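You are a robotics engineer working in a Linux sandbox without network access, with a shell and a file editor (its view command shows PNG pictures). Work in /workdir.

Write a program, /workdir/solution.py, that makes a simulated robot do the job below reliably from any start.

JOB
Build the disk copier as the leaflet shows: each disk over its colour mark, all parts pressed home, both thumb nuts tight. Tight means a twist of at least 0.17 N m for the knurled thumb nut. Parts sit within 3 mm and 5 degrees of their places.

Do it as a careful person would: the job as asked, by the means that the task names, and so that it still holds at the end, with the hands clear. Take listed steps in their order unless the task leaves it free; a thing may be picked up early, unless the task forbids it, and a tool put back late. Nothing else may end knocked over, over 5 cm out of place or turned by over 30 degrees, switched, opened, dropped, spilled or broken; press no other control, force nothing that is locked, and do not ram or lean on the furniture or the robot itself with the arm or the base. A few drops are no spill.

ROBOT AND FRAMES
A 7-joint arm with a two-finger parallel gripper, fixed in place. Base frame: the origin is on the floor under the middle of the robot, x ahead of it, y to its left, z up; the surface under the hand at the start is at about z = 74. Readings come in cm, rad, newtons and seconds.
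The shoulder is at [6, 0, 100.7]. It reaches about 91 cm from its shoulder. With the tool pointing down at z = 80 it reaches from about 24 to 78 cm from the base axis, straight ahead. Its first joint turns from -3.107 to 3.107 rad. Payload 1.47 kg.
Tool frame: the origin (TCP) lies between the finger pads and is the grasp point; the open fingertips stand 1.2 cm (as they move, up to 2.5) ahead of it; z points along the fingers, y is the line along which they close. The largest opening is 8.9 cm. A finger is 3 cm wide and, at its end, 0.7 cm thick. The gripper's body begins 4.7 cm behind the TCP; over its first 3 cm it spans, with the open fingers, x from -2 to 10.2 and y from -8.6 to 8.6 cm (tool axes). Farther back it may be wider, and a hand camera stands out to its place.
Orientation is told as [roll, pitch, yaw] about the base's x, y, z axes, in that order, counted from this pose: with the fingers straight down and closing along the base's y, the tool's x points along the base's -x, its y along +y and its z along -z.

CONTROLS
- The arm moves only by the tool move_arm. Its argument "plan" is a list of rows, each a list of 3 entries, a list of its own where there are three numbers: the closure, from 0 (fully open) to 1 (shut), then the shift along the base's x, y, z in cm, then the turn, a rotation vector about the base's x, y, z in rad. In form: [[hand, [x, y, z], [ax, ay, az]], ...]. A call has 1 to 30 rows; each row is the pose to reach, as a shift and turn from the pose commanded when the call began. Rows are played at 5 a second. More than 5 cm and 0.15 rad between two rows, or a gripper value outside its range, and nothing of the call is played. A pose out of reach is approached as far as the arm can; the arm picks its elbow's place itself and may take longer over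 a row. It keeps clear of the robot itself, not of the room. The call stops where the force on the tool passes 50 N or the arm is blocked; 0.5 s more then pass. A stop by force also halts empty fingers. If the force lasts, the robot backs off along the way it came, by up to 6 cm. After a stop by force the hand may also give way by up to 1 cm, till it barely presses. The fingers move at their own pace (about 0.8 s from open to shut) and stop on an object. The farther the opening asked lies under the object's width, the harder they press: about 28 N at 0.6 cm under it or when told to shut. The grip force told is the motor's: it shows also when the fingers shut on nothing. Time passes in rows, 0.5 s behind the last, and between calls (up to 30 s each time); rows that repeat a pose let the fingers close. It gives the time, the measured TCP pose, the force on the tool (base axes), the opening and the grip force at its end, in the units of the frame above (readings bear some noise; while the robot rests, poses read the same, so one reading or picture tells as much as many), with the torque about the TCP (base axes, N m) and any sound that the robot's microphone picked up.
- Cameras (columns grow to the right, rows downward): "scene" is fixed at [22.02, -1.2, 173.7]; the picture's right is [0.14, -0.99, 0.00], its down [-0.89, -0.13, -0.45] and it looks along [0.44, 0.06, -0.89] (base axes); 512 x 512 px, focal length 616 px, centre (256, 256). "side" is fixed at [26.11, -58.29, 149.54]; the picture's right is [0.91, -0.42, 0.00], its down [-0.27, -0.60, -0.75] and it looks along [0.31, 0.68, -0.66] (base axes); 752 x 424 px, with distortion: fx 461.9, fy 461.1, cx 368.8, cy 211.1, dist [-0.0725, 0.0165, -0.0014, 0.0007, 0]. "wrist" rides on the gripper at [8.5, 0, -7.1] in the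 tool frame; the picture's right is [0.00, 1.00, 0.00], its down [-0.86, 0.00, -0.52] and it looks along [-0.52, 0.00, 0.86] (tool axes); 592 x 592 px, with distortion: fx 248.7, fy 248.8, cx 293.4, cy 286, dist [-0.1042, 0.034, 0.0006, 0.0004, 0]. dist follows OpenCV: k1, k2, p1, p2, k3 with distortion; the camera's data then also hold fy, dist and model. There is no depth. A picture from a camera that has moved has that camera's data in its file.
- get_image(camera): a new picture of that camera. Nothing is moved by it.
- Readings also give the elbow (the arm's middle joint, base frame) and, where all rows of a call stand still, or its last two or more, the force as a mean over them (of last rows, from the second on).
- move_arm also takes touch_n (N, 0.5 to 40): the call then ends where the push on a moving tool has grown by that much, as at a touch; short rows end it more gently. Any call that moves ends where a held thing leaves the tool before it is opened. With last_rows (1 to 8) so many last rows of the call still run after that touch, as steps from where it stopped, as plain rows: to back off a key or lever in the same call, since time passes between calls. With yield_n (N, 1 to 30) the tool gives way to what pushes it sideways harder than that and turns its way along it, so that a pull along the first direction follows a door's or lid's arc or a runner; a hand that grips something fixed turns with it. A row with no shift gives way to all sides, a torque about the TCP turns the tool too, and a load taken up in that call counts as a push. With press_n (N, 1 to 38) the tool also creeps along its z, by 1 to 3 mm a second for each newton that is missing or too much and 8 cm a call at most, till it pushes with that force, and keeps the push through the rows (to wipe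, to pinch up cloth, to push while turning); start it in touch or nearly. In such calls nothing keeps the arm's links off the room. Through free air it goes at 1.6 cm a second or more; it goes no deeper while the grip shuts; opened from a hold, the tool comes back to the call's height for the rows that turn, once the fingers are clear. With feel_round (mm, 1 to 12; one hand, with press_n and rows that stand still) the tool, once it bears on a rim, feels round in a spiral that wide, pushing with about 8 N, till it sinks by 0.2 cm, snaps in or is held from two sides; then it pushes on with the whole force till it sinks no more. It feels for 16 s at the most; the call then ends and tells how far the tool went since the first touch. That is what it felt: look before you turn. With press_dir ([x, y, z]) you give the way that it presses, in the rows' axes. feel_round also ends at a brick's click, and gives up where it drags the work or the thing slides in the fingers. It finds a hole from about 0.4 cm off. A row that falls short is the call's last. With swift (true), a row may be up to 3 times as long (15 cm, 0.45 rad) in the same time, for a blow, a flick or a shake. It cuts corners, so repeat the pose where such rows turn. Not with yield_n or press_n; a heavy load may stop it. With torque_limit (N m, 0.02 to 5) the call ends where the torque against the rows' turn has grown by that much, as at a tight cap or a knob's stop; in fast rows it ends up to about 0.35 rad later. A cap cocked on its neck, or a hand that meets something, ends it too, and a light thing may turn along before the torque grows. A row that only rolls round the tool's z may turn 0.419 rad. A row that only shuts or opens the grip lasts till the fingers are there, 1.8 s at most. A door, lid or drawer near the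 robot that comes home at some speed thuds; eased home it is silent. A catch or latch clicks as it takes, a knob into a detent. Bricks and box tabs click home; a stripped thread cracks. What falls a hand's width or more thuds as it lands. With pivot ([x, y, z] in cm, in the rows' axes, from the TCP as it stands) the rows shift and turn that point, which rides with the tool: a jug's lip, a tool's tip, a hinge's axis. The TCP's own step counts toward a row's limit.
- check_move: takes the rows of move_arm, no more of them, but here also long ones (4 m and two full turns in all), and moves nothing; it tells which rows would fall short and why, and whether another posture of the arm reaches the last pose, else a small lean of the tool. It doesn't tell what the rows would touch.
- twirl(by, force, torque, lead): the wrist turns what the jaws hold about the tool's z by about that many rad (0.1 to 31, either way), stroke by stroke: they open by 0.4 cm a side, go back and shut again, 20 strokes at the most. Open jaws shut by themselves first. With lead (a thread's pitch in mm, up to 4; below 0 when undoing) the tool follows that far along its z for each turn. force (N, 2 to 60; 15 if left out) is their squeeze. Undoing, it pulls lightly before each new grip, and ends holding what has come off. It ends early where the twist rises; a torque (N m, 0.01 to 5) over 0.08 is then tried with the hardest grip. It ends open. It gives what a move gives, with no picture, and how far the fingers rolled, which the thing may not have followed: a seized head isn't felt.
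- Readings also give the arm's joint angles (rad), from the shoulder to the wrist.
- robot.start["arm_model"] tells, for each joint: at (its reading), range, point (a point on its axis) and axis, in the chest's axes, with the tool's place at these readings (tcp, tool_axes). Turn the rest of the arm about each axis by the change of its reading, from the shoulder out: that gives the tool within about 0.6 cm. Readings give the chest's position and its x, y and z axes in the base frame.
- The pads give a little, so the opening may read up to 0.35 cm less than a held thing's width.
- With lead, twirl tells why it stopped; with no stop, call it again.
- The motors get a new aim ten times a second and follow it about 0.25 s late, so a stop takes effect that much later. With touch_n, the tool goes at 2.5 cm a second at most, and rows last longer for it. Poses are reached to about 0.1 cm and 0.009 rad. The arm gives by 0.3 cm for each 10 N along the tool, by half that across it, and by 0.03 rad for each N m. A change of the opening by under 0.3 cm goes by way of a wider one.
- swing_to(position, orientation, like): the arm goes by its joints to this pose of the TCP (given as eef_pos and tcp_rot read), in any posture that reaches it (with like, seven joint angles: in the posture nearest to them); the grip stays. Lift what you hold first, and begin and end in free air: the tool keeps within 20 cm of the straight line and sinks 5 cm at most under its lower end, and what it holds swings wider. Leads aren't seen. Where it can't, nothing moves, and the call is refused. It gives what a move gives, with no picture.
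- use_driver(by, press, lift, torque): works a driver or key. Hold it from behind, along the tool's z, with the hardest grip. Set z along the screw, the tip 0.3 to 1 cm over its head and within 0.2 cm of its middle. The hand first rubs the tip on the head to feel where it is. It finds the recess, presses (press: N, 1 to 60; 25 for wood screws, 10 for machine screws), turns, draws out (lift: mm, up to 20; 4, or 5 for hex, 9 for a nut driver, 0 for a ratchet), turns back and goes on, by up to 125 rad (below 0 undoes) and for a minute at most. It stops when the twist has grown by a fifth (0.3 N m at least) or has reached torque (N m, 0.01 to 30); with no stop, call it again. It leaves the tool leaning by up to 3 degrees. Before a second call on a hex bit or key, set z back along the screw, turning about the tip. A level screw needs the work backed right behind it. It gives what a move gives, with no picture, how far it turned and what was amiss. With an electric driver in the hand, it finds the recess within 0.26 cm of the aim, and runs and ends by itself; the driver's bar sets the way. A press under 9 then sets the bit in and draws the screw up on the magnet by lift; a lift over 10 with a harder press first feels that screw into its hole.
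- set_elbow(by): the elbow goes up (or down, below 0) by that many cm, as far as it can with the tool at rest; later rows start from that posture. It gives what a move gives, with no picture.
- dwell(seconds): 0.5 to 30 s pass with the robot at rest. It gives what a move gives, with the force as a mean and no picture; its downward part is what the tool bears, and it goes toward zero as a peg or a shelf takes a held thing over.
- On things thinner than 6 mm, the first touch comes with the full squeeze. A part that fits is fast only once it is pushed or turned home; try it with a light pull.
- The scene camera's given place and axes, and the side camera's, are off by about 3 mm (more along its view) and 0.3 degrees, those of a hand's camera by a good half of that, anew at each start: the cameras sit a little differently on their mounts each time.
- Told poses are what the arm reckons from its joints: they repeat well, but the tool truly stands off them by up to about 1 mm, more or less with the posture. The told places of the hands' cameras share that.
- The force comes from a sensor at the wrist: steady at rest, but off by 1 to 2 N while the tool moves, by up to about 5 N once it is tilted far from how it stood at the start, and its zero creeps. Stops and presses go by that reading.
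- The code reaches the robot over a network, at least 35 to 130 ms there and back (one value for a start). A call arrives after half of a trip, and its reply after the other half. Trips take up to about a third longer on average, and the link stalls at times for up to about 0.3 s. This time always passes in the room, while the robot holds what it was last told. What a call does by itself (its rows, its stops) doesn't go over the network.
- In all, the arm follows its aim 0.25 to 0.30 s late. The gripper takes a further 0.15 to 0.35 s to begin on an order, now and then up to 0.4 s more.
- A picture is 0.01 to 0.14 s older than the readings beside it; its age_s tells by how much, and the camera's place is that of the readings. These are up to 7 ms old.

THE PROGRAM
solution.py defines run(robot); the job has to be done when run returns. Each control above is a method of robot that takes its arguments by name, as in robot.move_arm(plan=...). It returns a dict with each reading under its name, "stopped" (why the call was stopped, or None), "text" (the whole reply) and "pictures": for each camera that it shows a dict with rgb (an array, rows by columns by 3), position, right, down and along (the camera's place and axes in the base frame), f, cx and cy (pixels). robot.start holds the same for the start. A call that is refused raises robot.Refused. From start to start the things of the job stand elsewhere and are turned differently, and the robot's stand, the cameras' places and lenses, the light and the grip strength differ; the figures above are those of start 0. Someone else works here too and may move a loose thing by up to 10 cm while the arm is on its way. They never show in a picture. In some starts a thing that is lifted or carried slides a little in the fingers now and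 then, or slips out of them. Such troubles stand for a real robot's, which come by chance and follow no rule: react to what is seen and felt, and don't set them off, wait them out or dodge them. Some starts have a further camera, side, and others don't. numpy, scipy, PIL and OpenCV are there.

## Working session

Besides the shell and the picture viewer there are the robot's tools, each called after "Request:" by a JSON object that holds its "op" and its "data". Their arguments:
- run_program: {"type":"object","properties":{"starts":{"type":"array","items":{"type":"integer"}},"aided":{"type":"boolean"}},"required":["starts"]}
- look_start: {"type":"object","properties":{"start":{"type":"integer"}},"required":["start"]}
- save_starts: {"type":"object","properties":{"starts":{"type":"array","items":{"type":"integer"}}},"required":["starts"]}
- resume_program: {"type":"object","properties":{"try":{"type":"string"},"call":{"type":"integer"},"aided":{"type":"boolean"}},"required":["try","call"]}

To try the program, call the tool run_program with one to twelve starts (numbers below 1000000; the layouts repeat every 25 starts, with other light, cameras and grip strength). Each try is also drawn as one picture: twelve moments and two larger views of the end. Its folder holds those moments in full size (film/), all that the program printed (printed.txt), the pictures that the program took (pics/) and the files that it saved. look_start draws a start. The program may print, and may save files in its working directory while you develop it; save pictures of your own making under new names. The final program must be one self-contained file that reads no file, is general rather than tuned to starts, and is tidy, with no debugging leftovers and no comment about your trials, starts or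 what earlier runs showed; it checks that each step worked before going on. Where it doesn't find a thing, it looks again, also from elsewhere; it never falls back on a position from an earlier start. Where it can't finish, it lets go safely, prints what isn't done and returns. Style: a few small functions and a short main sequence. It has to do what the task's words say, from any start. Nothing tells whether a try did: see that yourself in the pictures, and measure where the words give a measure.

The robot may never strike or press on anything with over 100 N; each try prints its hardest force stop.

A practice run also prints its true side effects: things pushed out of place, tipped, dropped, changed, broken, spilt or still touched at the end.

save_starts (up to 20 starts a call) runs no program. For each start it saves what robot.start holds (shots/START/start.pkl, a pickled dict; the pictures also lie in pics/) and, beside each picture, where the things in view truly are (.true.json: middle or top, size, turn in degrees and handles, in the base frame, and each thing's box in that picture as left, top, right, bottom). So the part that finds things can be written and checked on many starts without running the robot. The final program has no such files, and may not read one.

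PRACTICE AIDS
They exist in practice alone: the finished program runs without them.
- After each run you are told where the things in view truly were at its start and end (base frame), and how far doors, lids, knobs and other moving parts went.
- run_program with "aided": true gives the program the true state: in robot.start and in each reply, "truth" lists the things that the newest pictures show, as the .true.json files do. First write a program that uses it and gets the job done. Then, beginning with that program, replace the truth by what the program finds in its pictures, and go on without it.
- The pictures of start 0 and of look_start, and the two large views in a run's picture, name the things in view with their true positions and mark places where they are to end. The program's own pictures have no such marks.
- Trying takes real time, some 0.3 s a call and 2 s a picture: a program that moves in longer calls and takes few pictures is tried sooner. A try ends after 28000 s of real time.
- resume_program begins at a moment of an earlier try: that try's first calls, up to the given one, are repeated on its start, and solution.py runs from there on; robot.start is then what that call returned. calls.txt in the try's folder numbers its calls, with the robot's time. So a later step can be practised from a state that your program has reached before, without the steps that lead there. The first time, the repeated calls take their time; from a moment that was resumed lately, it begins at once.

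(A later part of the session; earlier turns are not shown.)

```bash
cd /workdir && wc -l src/*.py && cat src/10_geometry.py src/20_parts.py
```

```text
  153 src/10_geometry.py
  163 src/20_parts.py
  174 src/30_vision.py
  123 src/40_arm.py
  183 src/50_plan.py
  245 src/60_job.py
 1041 total
"""Builds the disk copier: finds the parts, fits them in the leaflet's order, tightens the nuts.

Lengths are in cm, angles in rad. A pose is a 4 x 4 matrix; a part's frame has its origin in the
middle of its underside and the axes of the copier's base when the part is fitted.
"""
import itertools
from collections import namedtuple

import cv2
import numpy as np
from scipy import ndimage, optimize
from scipy.spatial.transform import Rotation

PI = np.pi
X, Y, Z = np.eye(3)
DOWN = np.diag([-1.0, 1.0, -1.0, 1.0])


class Trouble(Exception):
    """A step did not work."""


# ---------------------------------------------------------------- geometry

def shift(*offset):
    pose = np.eye(4)
    pose[:3, 3] = np.hstack(offset)
    return pose


def turn(vector):
    pose = np.eye(4)
    pose[:3, :3] = Rotation.from_rotvec(vector).as_matrix()
    return pose


def flat(x, y, z, yaw):
    return shift(x, y, z) @ turn(yaw * Z)


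def frame(origin, axes):
    pose = shift(origin)
    u, _, vt = np.linalg.svd(np.transpose(axes))
    pose[:3, :3] = u @ vt
    return pose


def inverse(pose):
    return np.linalg.inv(pose)


def apply(pose, points):
    return np.asarray(points) @ pose[:3, :3].T + pose[:3, 3]


def unit(vectors):
    return vectors / (np.linalg.norm(vectors, axis=-1, keepdims=True) + 1e-12)


def rotation_between(a, b):
    return Rotation.from_matrix(b[..., :3, :3] @ np.swapaxes(a[..., :3, :3], -1, -2)).as_rotvec()


def nearly(a, b, distance, angle):
    return np.linalg.norm((a - b)[:3, 3]) < distance and np.linalg.norm(rotation_between(a, b)) < angle


def heading(vector):
    return np.arctan2(vector[..., 1], vector[..., 0])


def wrap(angle):
    return (angle + PI) % (2 * PI) - PI


class Boxes(namedtuple("Boxes", "poses halves")):
    """A solid made of boxes."""

    def at(self, pose):
        return Boxes(pose @ self.poses, self.halves)

    def corners(self):
        signs = np.array(list(itertools.product((-1, 1), repeat=3)))
        local = signs * self.halves[:, None]
        return (local @ self.poses[:, :3, :3].swapaxes(1, 2) + self.poses[:, None, :3, 3]).reshape(-1, 3)


def union(solids):
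    solids = list(solids)
    return Boxes(np.concatenate([s.poses for s in solids]), np.concatenate([s.halves for s in solids]))


def box(x, y, z):
    """The box that spans three ranges; a single number stands for the range from minus it to it."""
    spans = np.array([(-r, r) if np.isscalar(r) else sorted(r) for r in (x, y, z)], float)
    return Boxes(shift(spans.mean(1))[None], np.diff(spans).T / 2)


def cylinder(radius, z, x=0.0, y=0.0):
    slat = box(radius * np.cos(PI / 8), radius * np.sin(PI / 8), z)
    return union(slat.at(flat(x, y, 0, k * PI / 4)) for k in range(4))


def span(solid):
    heights = solid.corners()[:, 2]
    return heights.min(), heights.max()


def distances(points, solid):
    """How far each point is from each of a solid's boxes."""
    axes = solid.poses[:, :3, :3]
    local = (points @ np.hstack(axes)).reshape(*points.shape[:-1], len(axes), 3) - np.einsum("oi,oij->oj", solid.poses[:, :3, 3], axes)
    return np.linalg.norm(np.maximum(abs(local) - solid.halves, 0), axis=-1)


def gap(poses, halves, others, reach=1.5):
    """For each of n placings of a solid, given as (n, m, 4, 4) poses, its distance from others."""
    n, m, o = np.nonzero(distances(poses[..., :3, 3], others) < np.linalg.norm(halves, axis=1)[:, None] + reach)
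    a, b = poses[n, m, :3, :3].swapaxes(1, 2), others.poses[o, :3, :3].swapaxes(1, 2)
    axes = np.concatenate([a, b, unit(np.cross(a[:, :, None], b[:, None]).reshape(-1, 9, 3))], axis=1)
    apart = (abs(axes @ (poses[n, m] - others.poses[o])[:, :3, 3:]) - abs(axes @ a.swapaxes(1, 2)) @ halves[m, :, None]
             - abs(axes @ b.swapaxes(1, 2)) @ others.halves[o, :, None])
    result = np.full(len(poses), reach)
    np.minimum.at(result, n, apart[..., 0].max(axis=1, initial=-99))
    return result


def ray_hits(origins, steps, solids, shrink=0.0):
    """The share of each step at which it enters the first of the solids; inf where it meets none."""
    axes = solids.poses[:, :3, :3]
    start = np.einsum("...oi,oij->...oj", np.asarray(origins)[..., None, :] - solids.poses[:, :3, 3], axes)
    step = np.einsum("...i,oij->...oj", steps, axes) + 1e-12
    halves = np.maximum(solids.halves - shrink, 0)
    near, far = (-np.sign(step) * halves - start) / step, (np.sign(step) * halves - start) / step
    enter, leave = near.max(-1), far.min(-1)
    return np.where((enter < leave) & (enter > 0), enter, np.inf).min(-1)


def outline(solid):
    """The edges of a solid's boxes, as pairs of points."""
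    pairs = [(i, i | bit) for i in range(8) for bit in (1, 2, 4) if not i & bit]
    edges = solid.corners().reshape(-1, 8, 3)[:, pairs].reshape(-1, 2, 3)
    edges = np.unique(edges.round(4), axis=0)
    return edges[np.linalg.norm(edges[:, 1] - edges[:, 0], axis=1) > 1e-3]


def ring(radius, x, y, z, count=12):
    angles = np.linspace(0, 2 * PI, count + 1)
    radius = radius / np.cos(PI / count)
    points = np.c_[x + radius * np.cos(angles), y + radius * np.sin(angles), np.full(count + 1, z)]
    return np.stack([points[:-1], points[1:]], axis=1)


# ---------------------------------------------------------------- the kit

# solid: what it fills; edges: what shows of it; grips: solids with the axis to pinch them along;
# alike: the turns that leave it the same; colour: how it is told from its surroundings.
Shape = namedtuple("Shape", "solid edges grips alike colour", defaults=((), (np.eye(4),), None))
HALF_TURNS = [turn(k * PI * Z) for k in range(2)]
QUARTER_TURNS = [turn(k * PI / 2 * Z) for k in range(4)]
DISK_COLOURS = ("red", "orange", "yellow", "green", "blue", "white")
NUTS = ("left nut", "right nut")
DISK_X = -5.02 + 1.7 * np.arange(6)
POST_X, POST_TOP, STUD_TOP = 12.0, 14.7, 15.9
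BOARD, SLAB = 2.48, 1.8
WIDEST = 8.9

# Where each part ends on the base, in the leaflet's order; mouth is the height at which it enters.
Seat = namedtuple("Seat", "x y z yaw mouth snaps", defaults=(False,))
SEATS = {
    "power module": Seat(9.8, -2.8, 2.7, 0, 3.1, True), "heat sink": Seat(9.8, 2.8, 2.7, 0, 3.1, True),
    "outer memory": Seat(7.5, 0, 2.7, 0, 3.2, True), "inner memory": Seat(5.6, 0, 2.7, 0, 3.2, True),
    "fan": Seat(-7.43, 0, 2.5, 0, 3.7),
    "boot stick": Seat(-11.35, -3.41, 2.7, 0, 3.3, True), "dust filter": Seat(-9.82, 0, 2.5, 0, 3.85),
    "back wall": Seat(-0.77, 3.72, 1.1, 0, 2.5), "front wall": Seat(-0.77, -3.72, 1.1, PI, 2.5),
    **{f"{colour} disk": Seat(x, 0, 3.12, 0, 9.9, True) for colour, x in zip(DISK_COLOURS, DISK_X)},
    "top bar": Seat(0, 0, POST_TOP, 0, STUD_TOP),
    "left nut": Seat(-POST_X, 0, POST_TOP + 0.6, 0, STUD_TOP),
    "right nut": Seat(POST_X, 0, POST_TOP + 0.6, 0, STUD_TOP),
}


def edges_of(*solids):
    return np.concatenate([outline(solid) for solid in solids])


def patch(x, y, z, half_x, half_y):
    return box((x - half_x, x + half_x), (y - half_y, y + half_y), (z, z))


def face_ring(radius, x, z):
    return ring(radius, 0, z, x, 16)[..., [2, 0, 1]]


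def base_shape():
    rims = [(9.8, 2.8, 3.09, 1.48, 1.49), (9.8, -2.8, 3.07, 1.4, 1.79), (7.5, 0, 3.16, 0.37, 3.69),
            (5.6, 0, 3.16, 0.37, 3.69), (-7.52, 0, 3.65, 0.97, 3.31), (-9.9, 0, 3.83, 0.485, 3.41),
            (-11.47, -3.44, 3.29, 0.46, 0.9)]
    marks = [patch(x, -4.68, BOARD, 0.5, 0.37) for x in DISK_X]
    tongues = [patch(x, -0.7, 3.045, 0.11, 1.51) for x in DISK_X]
    slots = [patch(-0.78, y, BOARD, 5.25, 0.22) for y in (-3.77, 3.77)]
    body = box(12.91, 4.95, (0, BOARD - 0.03))
    sockets = [box((x - a, x + a), (y - b, y + b), (0, z)) for x, y, z, a, b in rims]
    posts = [cylinder(r, (0, z), x) for x in (-POST_X, POST_X) for r, z in ((0.63, POST_TOP), (0.27, STUD_TOP))]
    rings = [ring(r, x, 0, z) for x in (-POST_X, POST_X) for r, z in ((0.6, POST_TOP), (0.15, STUD_TOP))]
    edges = edges_of(body, *marks, *tongues, *slots, *(patch(*rim) for rim in rims))
    return Shape(union([body, *sockets, *posts]), np.concatenate([edges, *rings]))


def block_shape(x, y, z, colour, alike, prints=()):
    body = box(x / 2, y / 2, z)
    grips = [(body, axis) for axis in range(3) if 2 * body.halves[0, axis] < WIDEST - 1]
    return Shape(body, np.concatenate([outline(body), *prints]), grips, alike, colour)


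def tabbed_shape(thick, wide, high, tab, top, colour, alike, prints):
    """A plate with a tab on its upper edge."""
    body, lug = box(thick / 2, wide / 2, (0, high)), box(thick / 2, tab, (high, top))
    path = [(-wide / 2, 0), (-wide / 2, high), (tab[0], high), (tab[0], top), (tab[1], top), (tab[1], high),
            (wide / 2, high), (wide / 2, 0)]
    a, b = (np.c_[np.full(8, side * thick / 2), path] for side in (-1, 1))
    edges = [np.stack(pair, axis=1) for pair in ((a, b), (a, np.roll(a, 1, 0)), (b, np.roll(b, 1, 0)))]
    both = union([body, lug])
    return Shape(both, np.concatenate(edges + prints), [(body, 1), (lug, 1), (both, 0)], alike, colour)


def disk_shape(colour):
    panels = [box((x, x), 3.09, (0.3, 9.3)) for x in (-0.47, 0.47)] + [box((0.47, 0.47), 2.6, (2.55, 8.46))]
    return tabbed_shape(0.94, 7.0, 10.0, (-2.86, -0.56), 11.47, colour, [np.eye(4)], [edges_of(*panels)])


def sink_shape():
    slits = union(box((1.2, 1.2), (y - 0.08, y + 0.08), (0.4, 2.0)) for y in (-0.78, -0.26, 0.26, 0.78))
    return block_shape(2.4, 2.4, (0, 2.0), "gold", QUARTER_TURNS, [outline(slits.at(q)) for q in QUARTER_TURNS])


def memory_shape():
    card = box(0.06, 3.4, (0, 3.0))
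    chips = [box(0.14, (y - 0.66, y + 0.66), (0.9, 2.78)) for y in (-2.47, -0.83, 0.83, 2.47)]
    contacts = [box(0.07, y, (0, 0.5)) for y in ((-3.25, 0.85), (1.05, 3.25))]
    body = box(0.15, 3.4, (0, 3.0))
    return Shape(union([card, *chips]), edges_of(card, *chips, *contacts), [(body, 1), (body, 0)], colour="blue")


def stick_shape():
    shape = block_shape(0.78, 1.64, (1.14, 4.46), "purple", [np.eye(4)])
    return shape._replace(solid=union([shape.solid, box(0.22, 0.6, (0, 1.14))]))


def wall_shape():
    plate = box(5.2, 0.2, (0, 8.8))
    ribs = [box((max(x - 0.3, -5.2), min(x + 0.3, 5.2)), (-0.6, -0.2), (1.6, 8.25)) for x in np.arange(-3, 4) * 1.7]
    return Shape(union([plate, *ribs]), edges_of(plate, *ribs), [(box(5.2, (-0.6, 0.2), (0, 8.8)), 1)], colour="grey")


def nut_shape():
    rings = [ring(r, 0, 0, z, count) for z in (0, 1.2) for r, count in ((1.2, 16), (0.26, 6))]
    return Shape(cylinder(1.2, (0, 1.2)), np.concatenate(rings), [(box(0.4, 1.2, (0, 1.2)), 1)],
                 [turn(k * PI / 6 * Z) for k in range(6)], "gold")


def slab_shape(*prints):
    body = box(7.34, 13.45, (0, SLAB))
    return Shape(body, edges_of(body, *prints))


SHAPES = {
    "base": base_shape(),
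    "rack": slab_shape(),
    "tray": slab_shape(patch(-4.5, 7.0, SLAB, 0.79, 3.07)),
    "power module": block_shape(2.2, 3.0, (0, 1.8), "black", HALF_TURNS,
                                [ring(0.39, 0, y, 1.8, 8) for y in (-0.7, 0.7)]),
    "heat sink": sink_shape(),
    "outer memory": memory_shape(), "inner memory": memory_shape(),
    "fan": block_shape(1.5, 6.0, (0, 6.0), "black", HALF_TURNS,
                       [face_ring(r, side * x, 3.0) for r, x in ((2.77, 0.75), (1.05, 0.75)) for side in (-1, 1)]),
    "boot stick": stick_shape(),
    "dust filter": tabbed_shape(0.46, 6.16, 6.18, (-1.06, 1.06), 7.78, "white", HALF_TURNS,
                                [face_ring(2.67, x, 3.0) for x in (-0.23, 0.23)]),
    "back wall": wall_shape(), "front wall": wall_shape(),
    **{f"{colour} disk": disk_shape(colour) for colour in DISK_COLOURS},
    "top bar": block_shape(26.2, 4.78, (0, 0.6), "dark", HALF_TURNS,
                           [ring(0.33, x, 0, 0.6, 8) for x in (-POST_X, POST_X)]),
    "left nut": nut_shape(), "right nut": nut_shape(),
}

# The slots of the rack and the tray, in their frames.
DISK_SLOTS = [flat(x, 9.0, 0.4, 0) for x in 2.4 * (np.arange(6) - 2.5)]
SLOTS = {
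    "back wall": ("rack", flat(0, 0.5, 0.4, 0)), "front wall": ("rack", flat(0, -5.0, 0.4, 0)),
    "dust filter": ("rack", flat(0, -11.0, 0.4, PI / 2)), "boot stick": ("tray", flat(-5.0, -9.5, 1.0, 0)),
    "inner memory": ("tray", flat(0.5, 7.0, 0.8, 0)), "outer memory": ("tray", flat(4.5, 7.0, 0.8, 0)),
}


LENS = frame([8.5, 0, -7.05], [Y, [-0.856, 0, -0.517], [-0.517, 0, 0.856]])      # the camera in the tool frame


def fingertip(opening):
    """How far the fingertips stand ahead of the TCP."""
    return np.sqrt(5.14 ** 2 - (opening / 2 - 1) ** 2) - 2.59


def hand_solid(inner, outer=None):
    """The gripper and its camera in the tool frame, for all openings from inner to outer."""
    outer = inner if outer is None else outer
    tip, a, b = max(fingertip(inner), fingertip(outer)), inner / 2, outer / 2
    finger = union([box(1.5, (a, b + 0.7), (tip - 4.7, tip)), box(0.85, (a, b + 1.3), (tip - 4.7, tip - 0.95)),
                    box(1.4, (a, b + 1.7), (-5, tip - 3.9)), box(1.4, (a, b + 3.3), (-6, tip - 5.0)),
                    box(1.4, (a, 5.1 + 0.41 * outer), (-9, tip - 6.0))])
    body = [box((-2.1, 3.0), 5.2, (-7.7, -4.7)), box((-2.6, 3.2), 5.2, (-10, -7.7)), box((-3.1, 3.5), 5.0, (-12.5, -10)),
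            box(3.75, 4.7, (-29, -12.5)), box((-5.7, -3), 1.55, (-11.4, -8.15)),
            box((7.0, 10.8), 1.5, (-10.4, -6.4)), box((3, 8), 0.6, (-12.8, -9))]
    return union([finger, finger.at(turn(PI * Z)), *body])
```

```bash
cd /workdir && cat src/30_vision.py src/40_arm.py
```

```text
# ---------------------------------------------------------------- pictures

GAMMA = 2.2


class View:
    """A picture with its camera; hand is the solid that hides part of it."""

    def __init__(self, picture, hand=None):
        u, _, vt = np.linalg.svd(np.array([picture[k] for k in ("right", "down", "along")]).T)
        self.told = shift(picture["position"])
        self.told[:3, :3] = u @ vt
        self.pose, self.hand = self.told, hand
        self.focal = np.array([picture["f"], picture.get("fy", picture["f"])])
        self.centre = np.array([picture["cx"], picture["cy"]]) - 0.5
        self.dist = picture.get("dist", np.zeros(5))
        self.rgb = np.asarray(picture["rgb"], np.float32)
        self.light = (self.rgb / 255) ** GAMMA
        self.eye = self.pose[:3, 3]

    def correct(self, mount):
        self.pose = self.told @ mount
        self.eye = self.pose[:3, 3]
        return self

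    def project(self, points):
        local = (points - self.eye) @ self.pose[:3, :3]
        depth = np.maximum(local[..., 2], 1e-3)
        x, y = local[..., 0] / depth, local[..., 1] / depth
        k1, k2, p1, p2, k3 = self.dist
        r = x * x + y * y
        bend = 1 + r * (k1 + r * (k2 + r * k3))
        bent = [x * bend + 2 * p1 * x * y + p2 * (r + 2 * x * x), y * bend + p1 * (r + 2 * y * y) + 2 * p2 * x * y]
        return np.clip(np.stack(bent, -1) * self.focal + self.centre, -1e4, 1e4)

    def frames(self, points, border=3):
        pixels = self.project(points)
        return ((pixels > border) & (pixels < np.array(self.rgb.shape[1::-1]) - 1 - border)).all(-1)

    def shows(self, points, solids):
        solids = solids if self.hand is None else union([solids, self.hand])
        seen = self.frames(points)
        seen[seen] = ray_hits(self.eye, points[seen] - self.eye, solids, 0.01) > 0.999
        return seen


def sample(image, pixels):
    grid = pixels.reshape(len(pixels), -1, 2).astype(np.float32)
    values = cv2.remap(image, grid, None, cv2.INTER_LINEAR, borderMode=cv2.BORDER_REPLICATE)
    return values.reshape(pixels.shape[:-1] + image.shape[2:])


def edge_points(edges, spacing):
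    """Points along the edges, and the edges' directions there."""
    along = edges[:, 1] - edges[:, 0]
    counts = np.maximum(2, np.round(np.linalg.norm(along, axis=1) / spacing)).astype(int)
    which = np.repeat(np.arange(len(edges)), counts)
    share = np.concatenate([(np.arange(c) + 0.5) / c for c in counts])
    return edges[which, 0] + along[which] * share[:, None], unit(along[which])


STEP = 0.5      # px between the samples of an edge profile


def edge_profiles(view, points, tangents, width):
    """How strong an edge the picture has beside each point, from 0 to 1, and the way across it."""
    pixels = view.project(points)
    along = unit(view.project(points + 0.01 * tangents) - pixels)
    across = along[:, ::-1] * (1, -1)
    offsets = np.arange(-width - 1, width + 2) * STEP
    line = pixels[:, None] + offsets[:, None] * across[:, None]
    light = sum(sample(view.light, line + k * along[:, None]) for k in (-1, 0, 1)) / 3
    level = ndimage.maximum_filter1d(light.mean(-1), 13, axis=1)[:, 1:-1] + 1e-4
    steps = np.linalg.norm(light[:, 2:] - light[:, :-2], axis=-1)
    return steps / (1.1 * level + 0.35 * level ** (1 - 1 / GAMMA)), across


Match = namedtuple("Match", "pose share count")      # share: of its edge points, how many were found


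def twist(centre, amounts):
    """The motion by a shift and a turn about a centre."""
    return shift(centre + amounts[:3]) @ turn(amounts[3:]) @ shift(-centre)


def loose(xy, yaw, z=0.02, lean=0.001):
    """How far off a standing thing's pose may be: one row for each way that it can move."""
    return np.diag([xy, xy, z, lean, lean, yaw])


def observe(views, points, tangents, solids, motions, scale):
    """Edge profiles at the points that show, and the px by which each of the motions carries them."""
    shown = [(view, view.shows(points, solids)) for view in views]
    shown = [(view, seen) for view, seen in shown if seen.any()]
    if not shown:
        return np.zeros((0, 25)), np.zeros((0, len(motions)))
    slides = [np.stack([view.project(points[seen] + 1e-3 * m[seen]) - view.project(points[seen]) for m in motions], 1)
              * 1e3 for view, seen in shown]
    spread = scale * np.percentile(np.linalg.norm(np.concatenate(slides), axis=(1, 2)), 80)
    width = int(np.clip(2 * spread / STEP, 12, 120))
    found = [edge_profiles(view, points[seen], tangents[seen], width) for view, seen in shown]
    return (np.concatenate([strength for strength, _ in found]),
            np.concatenate([np.einsum("nki,ni->nk", s, across) for s, (_, across) in zip(slides, found)]))


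def best_amounts(profiles, slopes, prior, scale):
    """A narrowing random search for the amounts of motion that bring most points on to edges."""
    random = np.random.default_rng(0)
    telling = np.linalg.norm(slopes, axis=1)
    keep = random.permutation(np.flatnonzero(telling >= 0.15 * np.percentile(telling, 95)))[:900]
    support, slopes = profiles[keep] / (profiles[keep] + 0.15), slopes[keep] / STEP
    rows, middle = np.arange(len(support))[:, None], support.shape[1] // 2
    tries = np.zeros((1, len(prior)))
    for count, size in ((1500, 1.0), (500, 0.35), (300, 0.12), (200, 0.05)):
        blur = np.clip(0.2 * size * scale * np.median(np.linalg.norm(slopes, axis=1)), 0.6, 4)
        sharp = ndimage.gaussian_filter1d(support, blur, axis=1) - ndimage.gaussian_filter1d(support, 7, axis=1)
        sharp[:, [0, -1]] = 0
        fresh = tries[np.arange(count) % len(tries)] + size * scale * random.normal(size=(count, len(prior)))
        tries = np.concatenate([tries, fresh])
        places = np.clip(np.rint(slopes @ tries.T).astype(int) + middle, 0, 2 * middle)
        scores = sharp[rows, places].mean(0) * np.exp(-0.02 * ((tries + prior) ** 2).sum(1))
        tries = tries[np.argsort(-scores)[:12]]
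    return tries[0]


def nearest_edges(profiles):
    """For each profile, how many px off its nearest clear edge lies, and how clear it is."""
    offsets = (np.arange(profiles.shape[1]) - profiles.shape[1] // 2) * STEP
    peaks = np.where(profiles >= ndimage.maximum_filter1d(profiles, 3, axis=1), profiles / (profiles + 0.15), 0)
    at = np.clip((peaks * np.exp(-offsets ** 2 / 4.5)).argmax(1), 1, len(offsets) - 2)
    rows = np.arange(len(profiles))
    a, b, c = (profiles[rows, at + k] for k in (-1, 0, 1))
    fine = np.clip((a - c) / (2 * (a - 2 * b + c) - 1e-9), -1, 1)
    return offsets[at] + fine * STEP, np.clip((b - 0.03) / 0.07, 0, 1)


def polish(offsets, weights, slopes, prior):
    """Robust least squares for the amounts of motion that close the offsets."""
    amounts = np.zeros(len(prior))
    for _ in range(8):
        w = weights / (1 + ((offsets - slopes @ amounts) / 0.6) ** 2)
        amounts = np.linalg.solve(slopes.T @ (w[:, None] * slopes) + 4 * np.eye(len(prior)),
                                  slopes.T @ (w * offsets) - 4 * prior)
    return amounts


def fit(shape, pose, views, others, doubt, centre=None, searches=(1.0, 0.3)):
    """Moves a shape, within the doubt about its pose, till its edges lie on those of the views."""
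    length = np.linalg.norm(shape.edges[:, 1] - shape.edges[:, 0], axis=1).sum()
    points, tangents = edge_points(shape.edges, np.clip(length / 500, 0.2, 0.6))
    centre = apply(pose, middle_of(shape)) if centre is None else centre
    total, now = np.zeros(len(doubt)), pose
    for scale in (*searches, 0, 0):
        world = apply(now, points)
        motions = [way[:3] + np.cross(way[3:], world - centre) for way in doubt]
        profiles, slopes = observe(views, world, tangents @ now[:3, :3].T, union([others, shape.solid.at(now)]),
                                   motions, scale)
        if len(profiles) < 12:
            return Match(pose, 0.0, 0)
        if scale:
            total += best_amounts(profiles, slopes, total, scale)
        else:
            offsets, weights = nearest_edges(profiles)
            amounts = polish(offsets, weights, slopes, total)
            total += amounts
        now = twist(centre, total @ doubt) @ pose
    return Match(now, float((weights * np.exp(-(offsets - slopes @ amounts) ** 2 / 1.0)).mean()), len(weights))


def middle_of(shape):
    corners = shape.solid.corners()
    return (corners.min(0) + corners.max(0)) / 2


# ---------------------------------------------------------------- the arm

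class Linkage:
    """The arm's kinematics, for many postures at once."""

    def __init__(self, start):
        model, chest = start["arm_model"], frame(start["chest position"], start["chest axes"])
        self.zero, self.limits = np.array(model["at"]), np.array(model["range"])
        self.points, self.axes = apply(chest, model["point"]), unit(np.array(model["axis"]) @ chest[:3, :3].T)
        self.tool = chest @ frame(model["tcp"], model["tool_axes"])
        pitch = self.axes[5]
        fore, wrist = (frame(self.points[5], [np.cross(pitch, along), pitch, along]) for along in self.axes[[4, 6]])
        self.links = union([box(5, 8, (-18, 5)).at(fore), box(8, 12, (-40, -14)).at(fore),
                            box((-12.2, 4.5), 5, (-6, 8)).at(wrist)])
        self.carriers = [4, 4, 5]

    def motions(self, joints):
        """How each link has moved since the start."""
        turns = Rotation.from_rotvec(((joints - self.zero)[..., None] * self.axes).reshape(-1, 3))
        steps = np.tile(np.eye(4), (len(joints), 7, 1, 1))
        steps[..., :3, :3] = turns.as_matrix().reshape(-1, 7, 3, 3)
        steps[..., :3, 3] = self.points - np.einsum("njab,jb->nja", steps[..., :3, :3], self.points)
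        for j in range(1, 7):
            steps[:, j] = steps[:, j - 1] @ steps[:, j]
        return steps

    def tools(self, joints):
        return self.motions(joints)[:, -1] @ self.tool

    def link_poses(self, joints):
        return self.motions(joints)[:, self.carriers] @ self.links.poses

    def solve(self, poses):
        """Postures with the elbow up for the tool's poses, and their margin to the limits (below 0: none)."""
        joints = np.tile([0, 0.5, 0, 1.4, 0, 1.2, 0.0], (len(poses), 1))
        joints[:, 0] = heading(poses[:, :3, 3] - 25 * poses[:, :3, 2] - self.points[0])
        joints[:, 6] = joints[:, 0] - heading(poses[:, :3, 0])
        for _ in range(10):
            motions = self.motions(joints)
            tools = motions[:, -1] @ self.tool
            axes = np.einsum("njab,jb->nja", motions[..., :3, :3], self.axes)
            points = np.einsum("njab,jb->nja", motions[..., :3, :3], self.points) + motions[..., :3, 3]
            slopes = np.concatenate([np.cross(axes, tools[:, None, :3, 3] - points) / 30, axes], axis=2)
            slopes[:, 2] = 0
            error = np.c_[(poses - tools)[:, :3, 3] / 30, rotation_between(tools, poses)]
            step = slopes @ np.linalg.solve(slopes.swapaxes(1, 2) @ slopes + 1e-3 * np.eye(6), error[..., None])
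            joints += np.clip(step[..., 0], -0.5, 0.5)
            joints[:, 3] = np.maximum(joints[:, 3], 0.55)
        joints[:, 6] = wrap(joints[:, 6])
        margins = np.c_[joints - self.limits[:, 0], self.limits[:, 1] - joints,
                        joints[:, 3] - 0.62, joints[:, 5] - 0.15, 1.9 - abs(joints[:, 4])]
        return joints, np.where(np.linalg.norm(error, axis=1) < 0.003, margins.min(1), -1)


def line(start, end, step=4.5):
    """The poses on the straight way from one pose to another."""
    offset, swing = (end - start)[:3, 3], rotation_between(start, end)
    count = int(max(np.linalg.norm(offset) / step, np.linalg.norm(swing) / 0.14)) + 1
    return np.array([twist(start[:3, 3], np.r_[offset, swing] * k / count) @ start for k in range(1, count + 1)])


class Arm:
    """The robot's controls, in terms of tool poses; aim is the pose last commanded."""

    def __init__(self, robot):
        self.robot, self.linkage = robot, Linkage(robot.start)
        self.closure, self.mount, self.snaps = 0.0, np.eye(4), 0
        self.read(robot.start)
        self.aim, self.sure = self.pose, False

    def read(self, reply):
        self.reply, self.joints, self.opening = reply, np.array(reply["joint angles"]), reply["opening"]
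        self.pose = shift(reply["eef_pos"]) @ turn(Rotation.from_euler("xyz", reply["tcp_rot"]).as_rotvec()) @ DOWN
        self.snaps += "heard: snap" in reply["text"]
        return reply["stopped"]

    def follow(self, poses, **options):
        """Goes through the poses and comes to rest; tells why it stopped, if it did."""
        poses = [*poses, poses[-1], poses[-1]]
        for first in range(0, len(poses), 30):
            rows = poses[first:first + 30]
            plan = [[self.closure, (row - self.aim)[:3, 3].tolist(), rotation_between(self.aim, row).tolist()]
                    for row in rows]
            stopped = self.read(self.robot.move_arm(plan=plan, **options))
            if stopped:
                way = unit((rows[-1] - self.aim)[:3, 3])
                reached = shift(way * (way @ (self.pose - self.aim)[:3, 3])) @ self.aim
                self.aim, self.sure = self.pose if "the measured one" in stopped else reached, False
                return stopped
            self.aim = rows[-1]
        return None

    def move(self, pose, step=4.5, **options):
        return self.follow(line(self.aim, pose, step), **options)

    def rise(self, height, step=4.5, **options):
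        return self.move(shift(0, 0, height) @ self.aim, step, **options)

    def twirl(self, angle, **options):
        stopped = self.read(self.robot.twirl(by=angle, **options))
        self.aim, self.sure, self.closure = self.pose, False, 1 - self.opening / WIDEST
        return stopped

    def open(self, width):
        self.closure = float(np.clip(1 - width / WIDEST, 0, 1))
        self.follow([self.aim])

    def settle(self):
        """In free air: takes up the planned posture and the exact aim, where the arm may have lost them."""
        joints = self.linkage.solve(self.aim[None])[0][0]
        if not self.sure or abs(joints - self.joints).max() > 0.15:
            angles = Rotation.from_matrix((self.aim @ DOWN)[:3, :3]).as_euler("xyz")
            self.read(self.robot.swing_to(position=self.aim[:3, 3].tolist(), orientation=angles.tolist(),
                                          like=joints.tolist()))
            self.sure = True

    def look(self):
        """A picture of the hand's camera."""
        hand = hand_solid(self.opening)
        picture = self.robot.get_image(camera="wrist")["pictures"]["wrist"]
        return View(picture, Boxes(hand.poses[:-2], hand.halves[:-2]).at(self.pose)).correct(self.mount)
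```

```bash
cd /workdir && cat src/50_plan.py
```

```text
# ---------------------------------------------------------------- planning

REACH_IN, LET_GO = 0.8, 0.5      # how much wider than a part the fingers open to take it and to leave it


class Bench:
    """What is known of the things on the table; holders tells what each slotted part stands in."""

    def __init__(self, table):
        self.table, self.poses, self.holders, self.fixtures = table, {}, {}, []

    def solids(self, *without):
        things = [SHAPES[name].solid.at(pose) for name, pose in self.poses.items() if name not in without]
        return union([box(150, 150, (self.table - 5, self.table)), *self.fixtures, *things])

    def seat(self, name):
        return self.poses["base"] @ flat(*SEATS[name][:4])

    def put(self, name, pose, holder=None):
        self.poses[name], self.holders[name] = pose, holder

    def correct(self, name, pose):
        """Moves a thing together with all that stands in it."""
        change = pose @ inverse(self.poses[name])
        for other in self.poses:
            if name in (other, self.holders.get(other)):
                self.poses[other] = change @ self.poses[other]


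def pinches(solid, axis, weight):
    """Ways to pinch a solid along an axis: its width, the tool's poses, and how poor a hold each one is."""
    low, high = solid.corners().min(0), solid.corners().max(0)
    half, closing = (high - low) / 2, np.eye(3)[axis]
    pad = np.array([(u, 0, -v) for u in np.arange(-1.35, 1.5, 0.3) for v in np.arange(0.1, 4.0, 0.2)])
    tips = []
    for angle in np.arange(48) * PI / 24:
        along = turn(angle * closing)[:3, :3] @ (X if axis == 2 else Z)
        side = np.cross(closing, along)
        deep, wide = abs(along) @ half, abs(side) @ half
        depths = [d for d in (0.6, 0.8, 1.0, 1.25, 1.5, 1.8, 2.2, 2.6, 3.1, 3.7, 4.4, 5.2) if d < 2 * deep + 0.3]
        offsets = [s * k for s in (0.25, 0.5, 0.8, 1.1, 1.5, 2, 2.6, 3.4) if s < wide + 0.9 for k in (-1, 1)]
        pose = frame((low + high) / 2 - deep * along, [side, closing, along])
        tips += [pose @ shift(offset, 0, depth) for offset in [0] + offsets for depth in depths]
    tips = np.array(tips)
    touching = (distances(pad @ tips[:, :3, :3].swapaxes(1, 2) + tips[:, None, :3, 3], solid) == 0).any(-1)
    tips, touching = tips[touching.sum(1) > 3], touching[touching.sum(1) > 3]
    shares = touching / touching.sum(1, keepdims=True)
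    middles = shares @ pad
    spread = np.sqrt(shares @ (pad ** 2).sum(1) - (middles ** 2).sum(1))
    lever = np.linalg.norm((np.einsum("nij,nj->ni", tips[:, :3, :3], middles) + tips[:, :3, 3] - weight)[:, :2], axis=1)
    depth = (touching * -pad[:, 2]).max(1) + (touching * (pad[:, 2] + 9)).max(1) - 8.8
    edge_on = half[axis] < 0.5
    hold = (0.8 + 0.7 * lever) / spread + 2 / depth + 0.4 * middles[:, 0] ** 2 + 1.5 * edge_on
    tools = tips @ shift(0, 0, -fingertip(2 * half[axis]))
    return 2 * half[axis], np.concatenate([tools @ flip for flip in HALF_TURNS]), np.tile(hold, 2)


def lean_cost(tools):
    lean = np.arccos(np.clip(-tools[..., 2, 2], -1, 1))
    level = np.arcsin(np.clip(abs(tools[..., 2, 1]), 0, 1))
    return np.where((lean < 1.2) & (level < 0.9), lean + 2 * lean ** 2 + 3 * level, np.inf)


def tightness(linkage, tools, hand, rise, obstacles):
    """How cramped the arm is at each of the tool's poses and above them; inf where it cannot be there."""
    joints, margin = linkage.solve(tools)
    margin = np.minimum(margin, linkage.solve(shift(0, 0, rise) @ tools)[1])
    costs, able = np.full(len(tools), np.inf), margin > 0.04
    room = np.minimum(gap(tools[able, None] @ hand.poses, hand.halves, obstacles),
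                      gap(linkage.link_poses(joints[able]), linkage.links.halves, obstacles) - 0.5)
    eyes, tips = (tools[able] @ LENS)[:, :3, 3], (tools[able] @ shift(3 * Z))[:, :3, 3]
    hidden = ray_hits(eyes + 2 * Z, tips - eyes, obstacles, -0.4) < 0.8
    cramp = 5 * np.maximum(0.3 - margin[able], 0) + 8 * np.maximum(0.55 - room, 0) ** 2 + hidden
    costs[able] = np.where(room > 0.08, cramp, np.inf)
    return costs


def grasps_of(name):
    shape = SHAPES[name]
    grasps = [pinches(solid, axis, middle_of(shape)) for solid, axis in shape.grips]
    if name in NUTS:
        return [(width, np.concatenate([k @ tools for k in shape.alike]), np.tile(hold, len(shape.alike)))
                for width, tools, hold in grasps]
    return grasps


def turning_grasps():
    """The grasps in which a nut lies on the tool's axis."""
    tools = np.array([flat(0, 0, 0.2 + fingertip(2.4), k * PI / 12) @ DOWN for k in range(24)])
    return [(2.4, tools, np.zeros(24))]


Plan = namedtuple("Plan", "cost tool width goal")      # tool: its pose in the part's frame; goal: a number


def plan_carry(linkage, bench, name, grasps, goals, drawbacks, rise):
    """The best grasp with which a part can be taken from where it is to one of the goals."""
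    shape, now, obstacles = SHAPES[name], bench.poses[name], bench.solids(name)
    best = Plan(np.inf, None, 0, None)
    for width, tools, hold in grasps:
        taking, leaving = hand_solid(width, width + REACH_IN), hand_solid(width, width + LET_GO)
        snug = hand_solid(width + 0.1)
        hold = hold + lean_cost(now @ tools)
        tools, hold = tools[hold < best.cost], hold[hold < best.cost]
        pairs = hold[:, None] + lean_cost(goals @ tools[:, None]) + drawbacks
        order, pick = np.argsort(pairs, axis=None), np.full(len(tools), np.nan)
        for first in range(0, len(order), 150):
            batch = order[first:first + 150]
            if pairs.flat[batch[0]] >= best.cost:
                break
            grasp, goal = np.divmod(batch, len(goals))
            new = np.unique(grasp[np.isnan(pick[grasp])])
            if len(new):
                fits = gap(tools[new, None] @ snug.poses, snug.halves, shape.solid) > 0
                pick[new] = np.where(fits, tightness(linkage, now @ tools[new], taking, 4, obstacles), np.inf)
            costs = pairs.flat[batch] + pick[grasp]
            hopeful = costs < best.cost
            if hopeful.any():
                costs[hopeful] += tightness(linkage, goals[goal[hopeful]] @ tools[grasp[hopeful]], leaving, rise, obstacles)
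                k = costs.argmin()
                if costs[k] < best.cost:
                    best = Plan(costs[k], tools[grasp[k]], width, goal[k])
    return best


def free_spots(bench, name, shoulder):
    """A few points with much room round them, on the tray and on the table between it and the rack."""
    rack, tray = bench.poses["rack"], bench.poses["tray"]
    between = flat(*(rack + tray)[:3, 3] / 2, heading((tray - rack)[:3, 3]))
    spots = np.r_[apply(between, list(itertools.product(range(-16, 17, 2), range(-16, 5, 2), [0]))),
                  apply(tray, list(itertools.product((-3, 0, 3), range(-9, 1, 3), [SLAB])))]
    things = bench.solids(name)
    higher = things.corners()[:, 2].reshape(-1, 8).max(1) > spots[:, 2:] + 0.2
    room = np.where(higher, distances(spots + 0.5 * Z, things), np.inf).min(1)
    merit = np.minimum(room, 10) - 0.1 * abs(np.linalg.norm((spots - shoulder)[:, :2], axis=1) - 52)
    chosen = []
    for spot in spots[np.argsort(-merit)][np.sort(-merit) < -2.5]:
        if all(np.linalg.norm(spot - other) > 9 for other in chosen):
            chosen.append(spot)
    return chosen[:3]


def resting(shape, spot, attitude):
    """The pose of a shape that lies on a spot in some attitude."""
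    pose = attitude @ shift(-middle_of(shape))
    return shift(spot - span(shape.solid.at(pose))[0] * Z) @ pose


def raised(linkage, pose, level):
    """The pose lifted to a level, and drawn in as far as it takes to reach it there."""
    inward = unit((linkage.points[0] - pose[:3, 3]) * (1, 1, 0))
    poses = np.array([shift(k * inward + max(level - pose[2, 3], 0) * Z) @ pose for k in range(0, 30, 2)])
    return poses[np.argmax(linkage.solve(poses)[1] > 0.02)]


def plan_way(linkage, start, end, carried, obstacles):
    """Poses that lead the tool, with the solid that it carries, clear of the obstacles to the end."""
    best, lowest = None, min(start[2, 3], end[2, 3])
    for level in lowest + np.arange(0, 45, 4):
        a, b = raised(linkage, start, level), raised(linkage, end, level)
        ends, margins = linkage.solve(np.array([a, b]))
        if margins.min() < -0.9:
            continue
        for count in range(1, 150):
            joints = np.linspace(*ends, count + 1)
            swing = linkage.tools(joints)
            if (np.linalg.norm(np.diff(swing[:, :3, 3], axis=0), axis=1).max() < 4.5
                    and np.linalg.norm(rotation_between(swing[:-1], swing[1:]), axis=1).max() < 0.14):
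                break
        up, down = line(start, a), line(b, end)
        sides = np.concatenate([up, down])
        room = min(gap(swing[:, None] @ carried.poses, carried.halves, obstacles, 3).min(),
                   gap(linkage.link_poses(joints), linkage.links.halves, obstacles, 3).min(),
                   3 + 20 * gap(sides[:, None] @ carried.poses, carried.halves, obstacles).min())
        if best is None or room > best[0]:
            best = room, np.concatenate([up, swing[1:-1], [b], down])
        if room > 2.9:
            break
    if best is None or best[0] < 0.5:
        raise Trouble("there is no clear way for the arm")
    return best[1]
```

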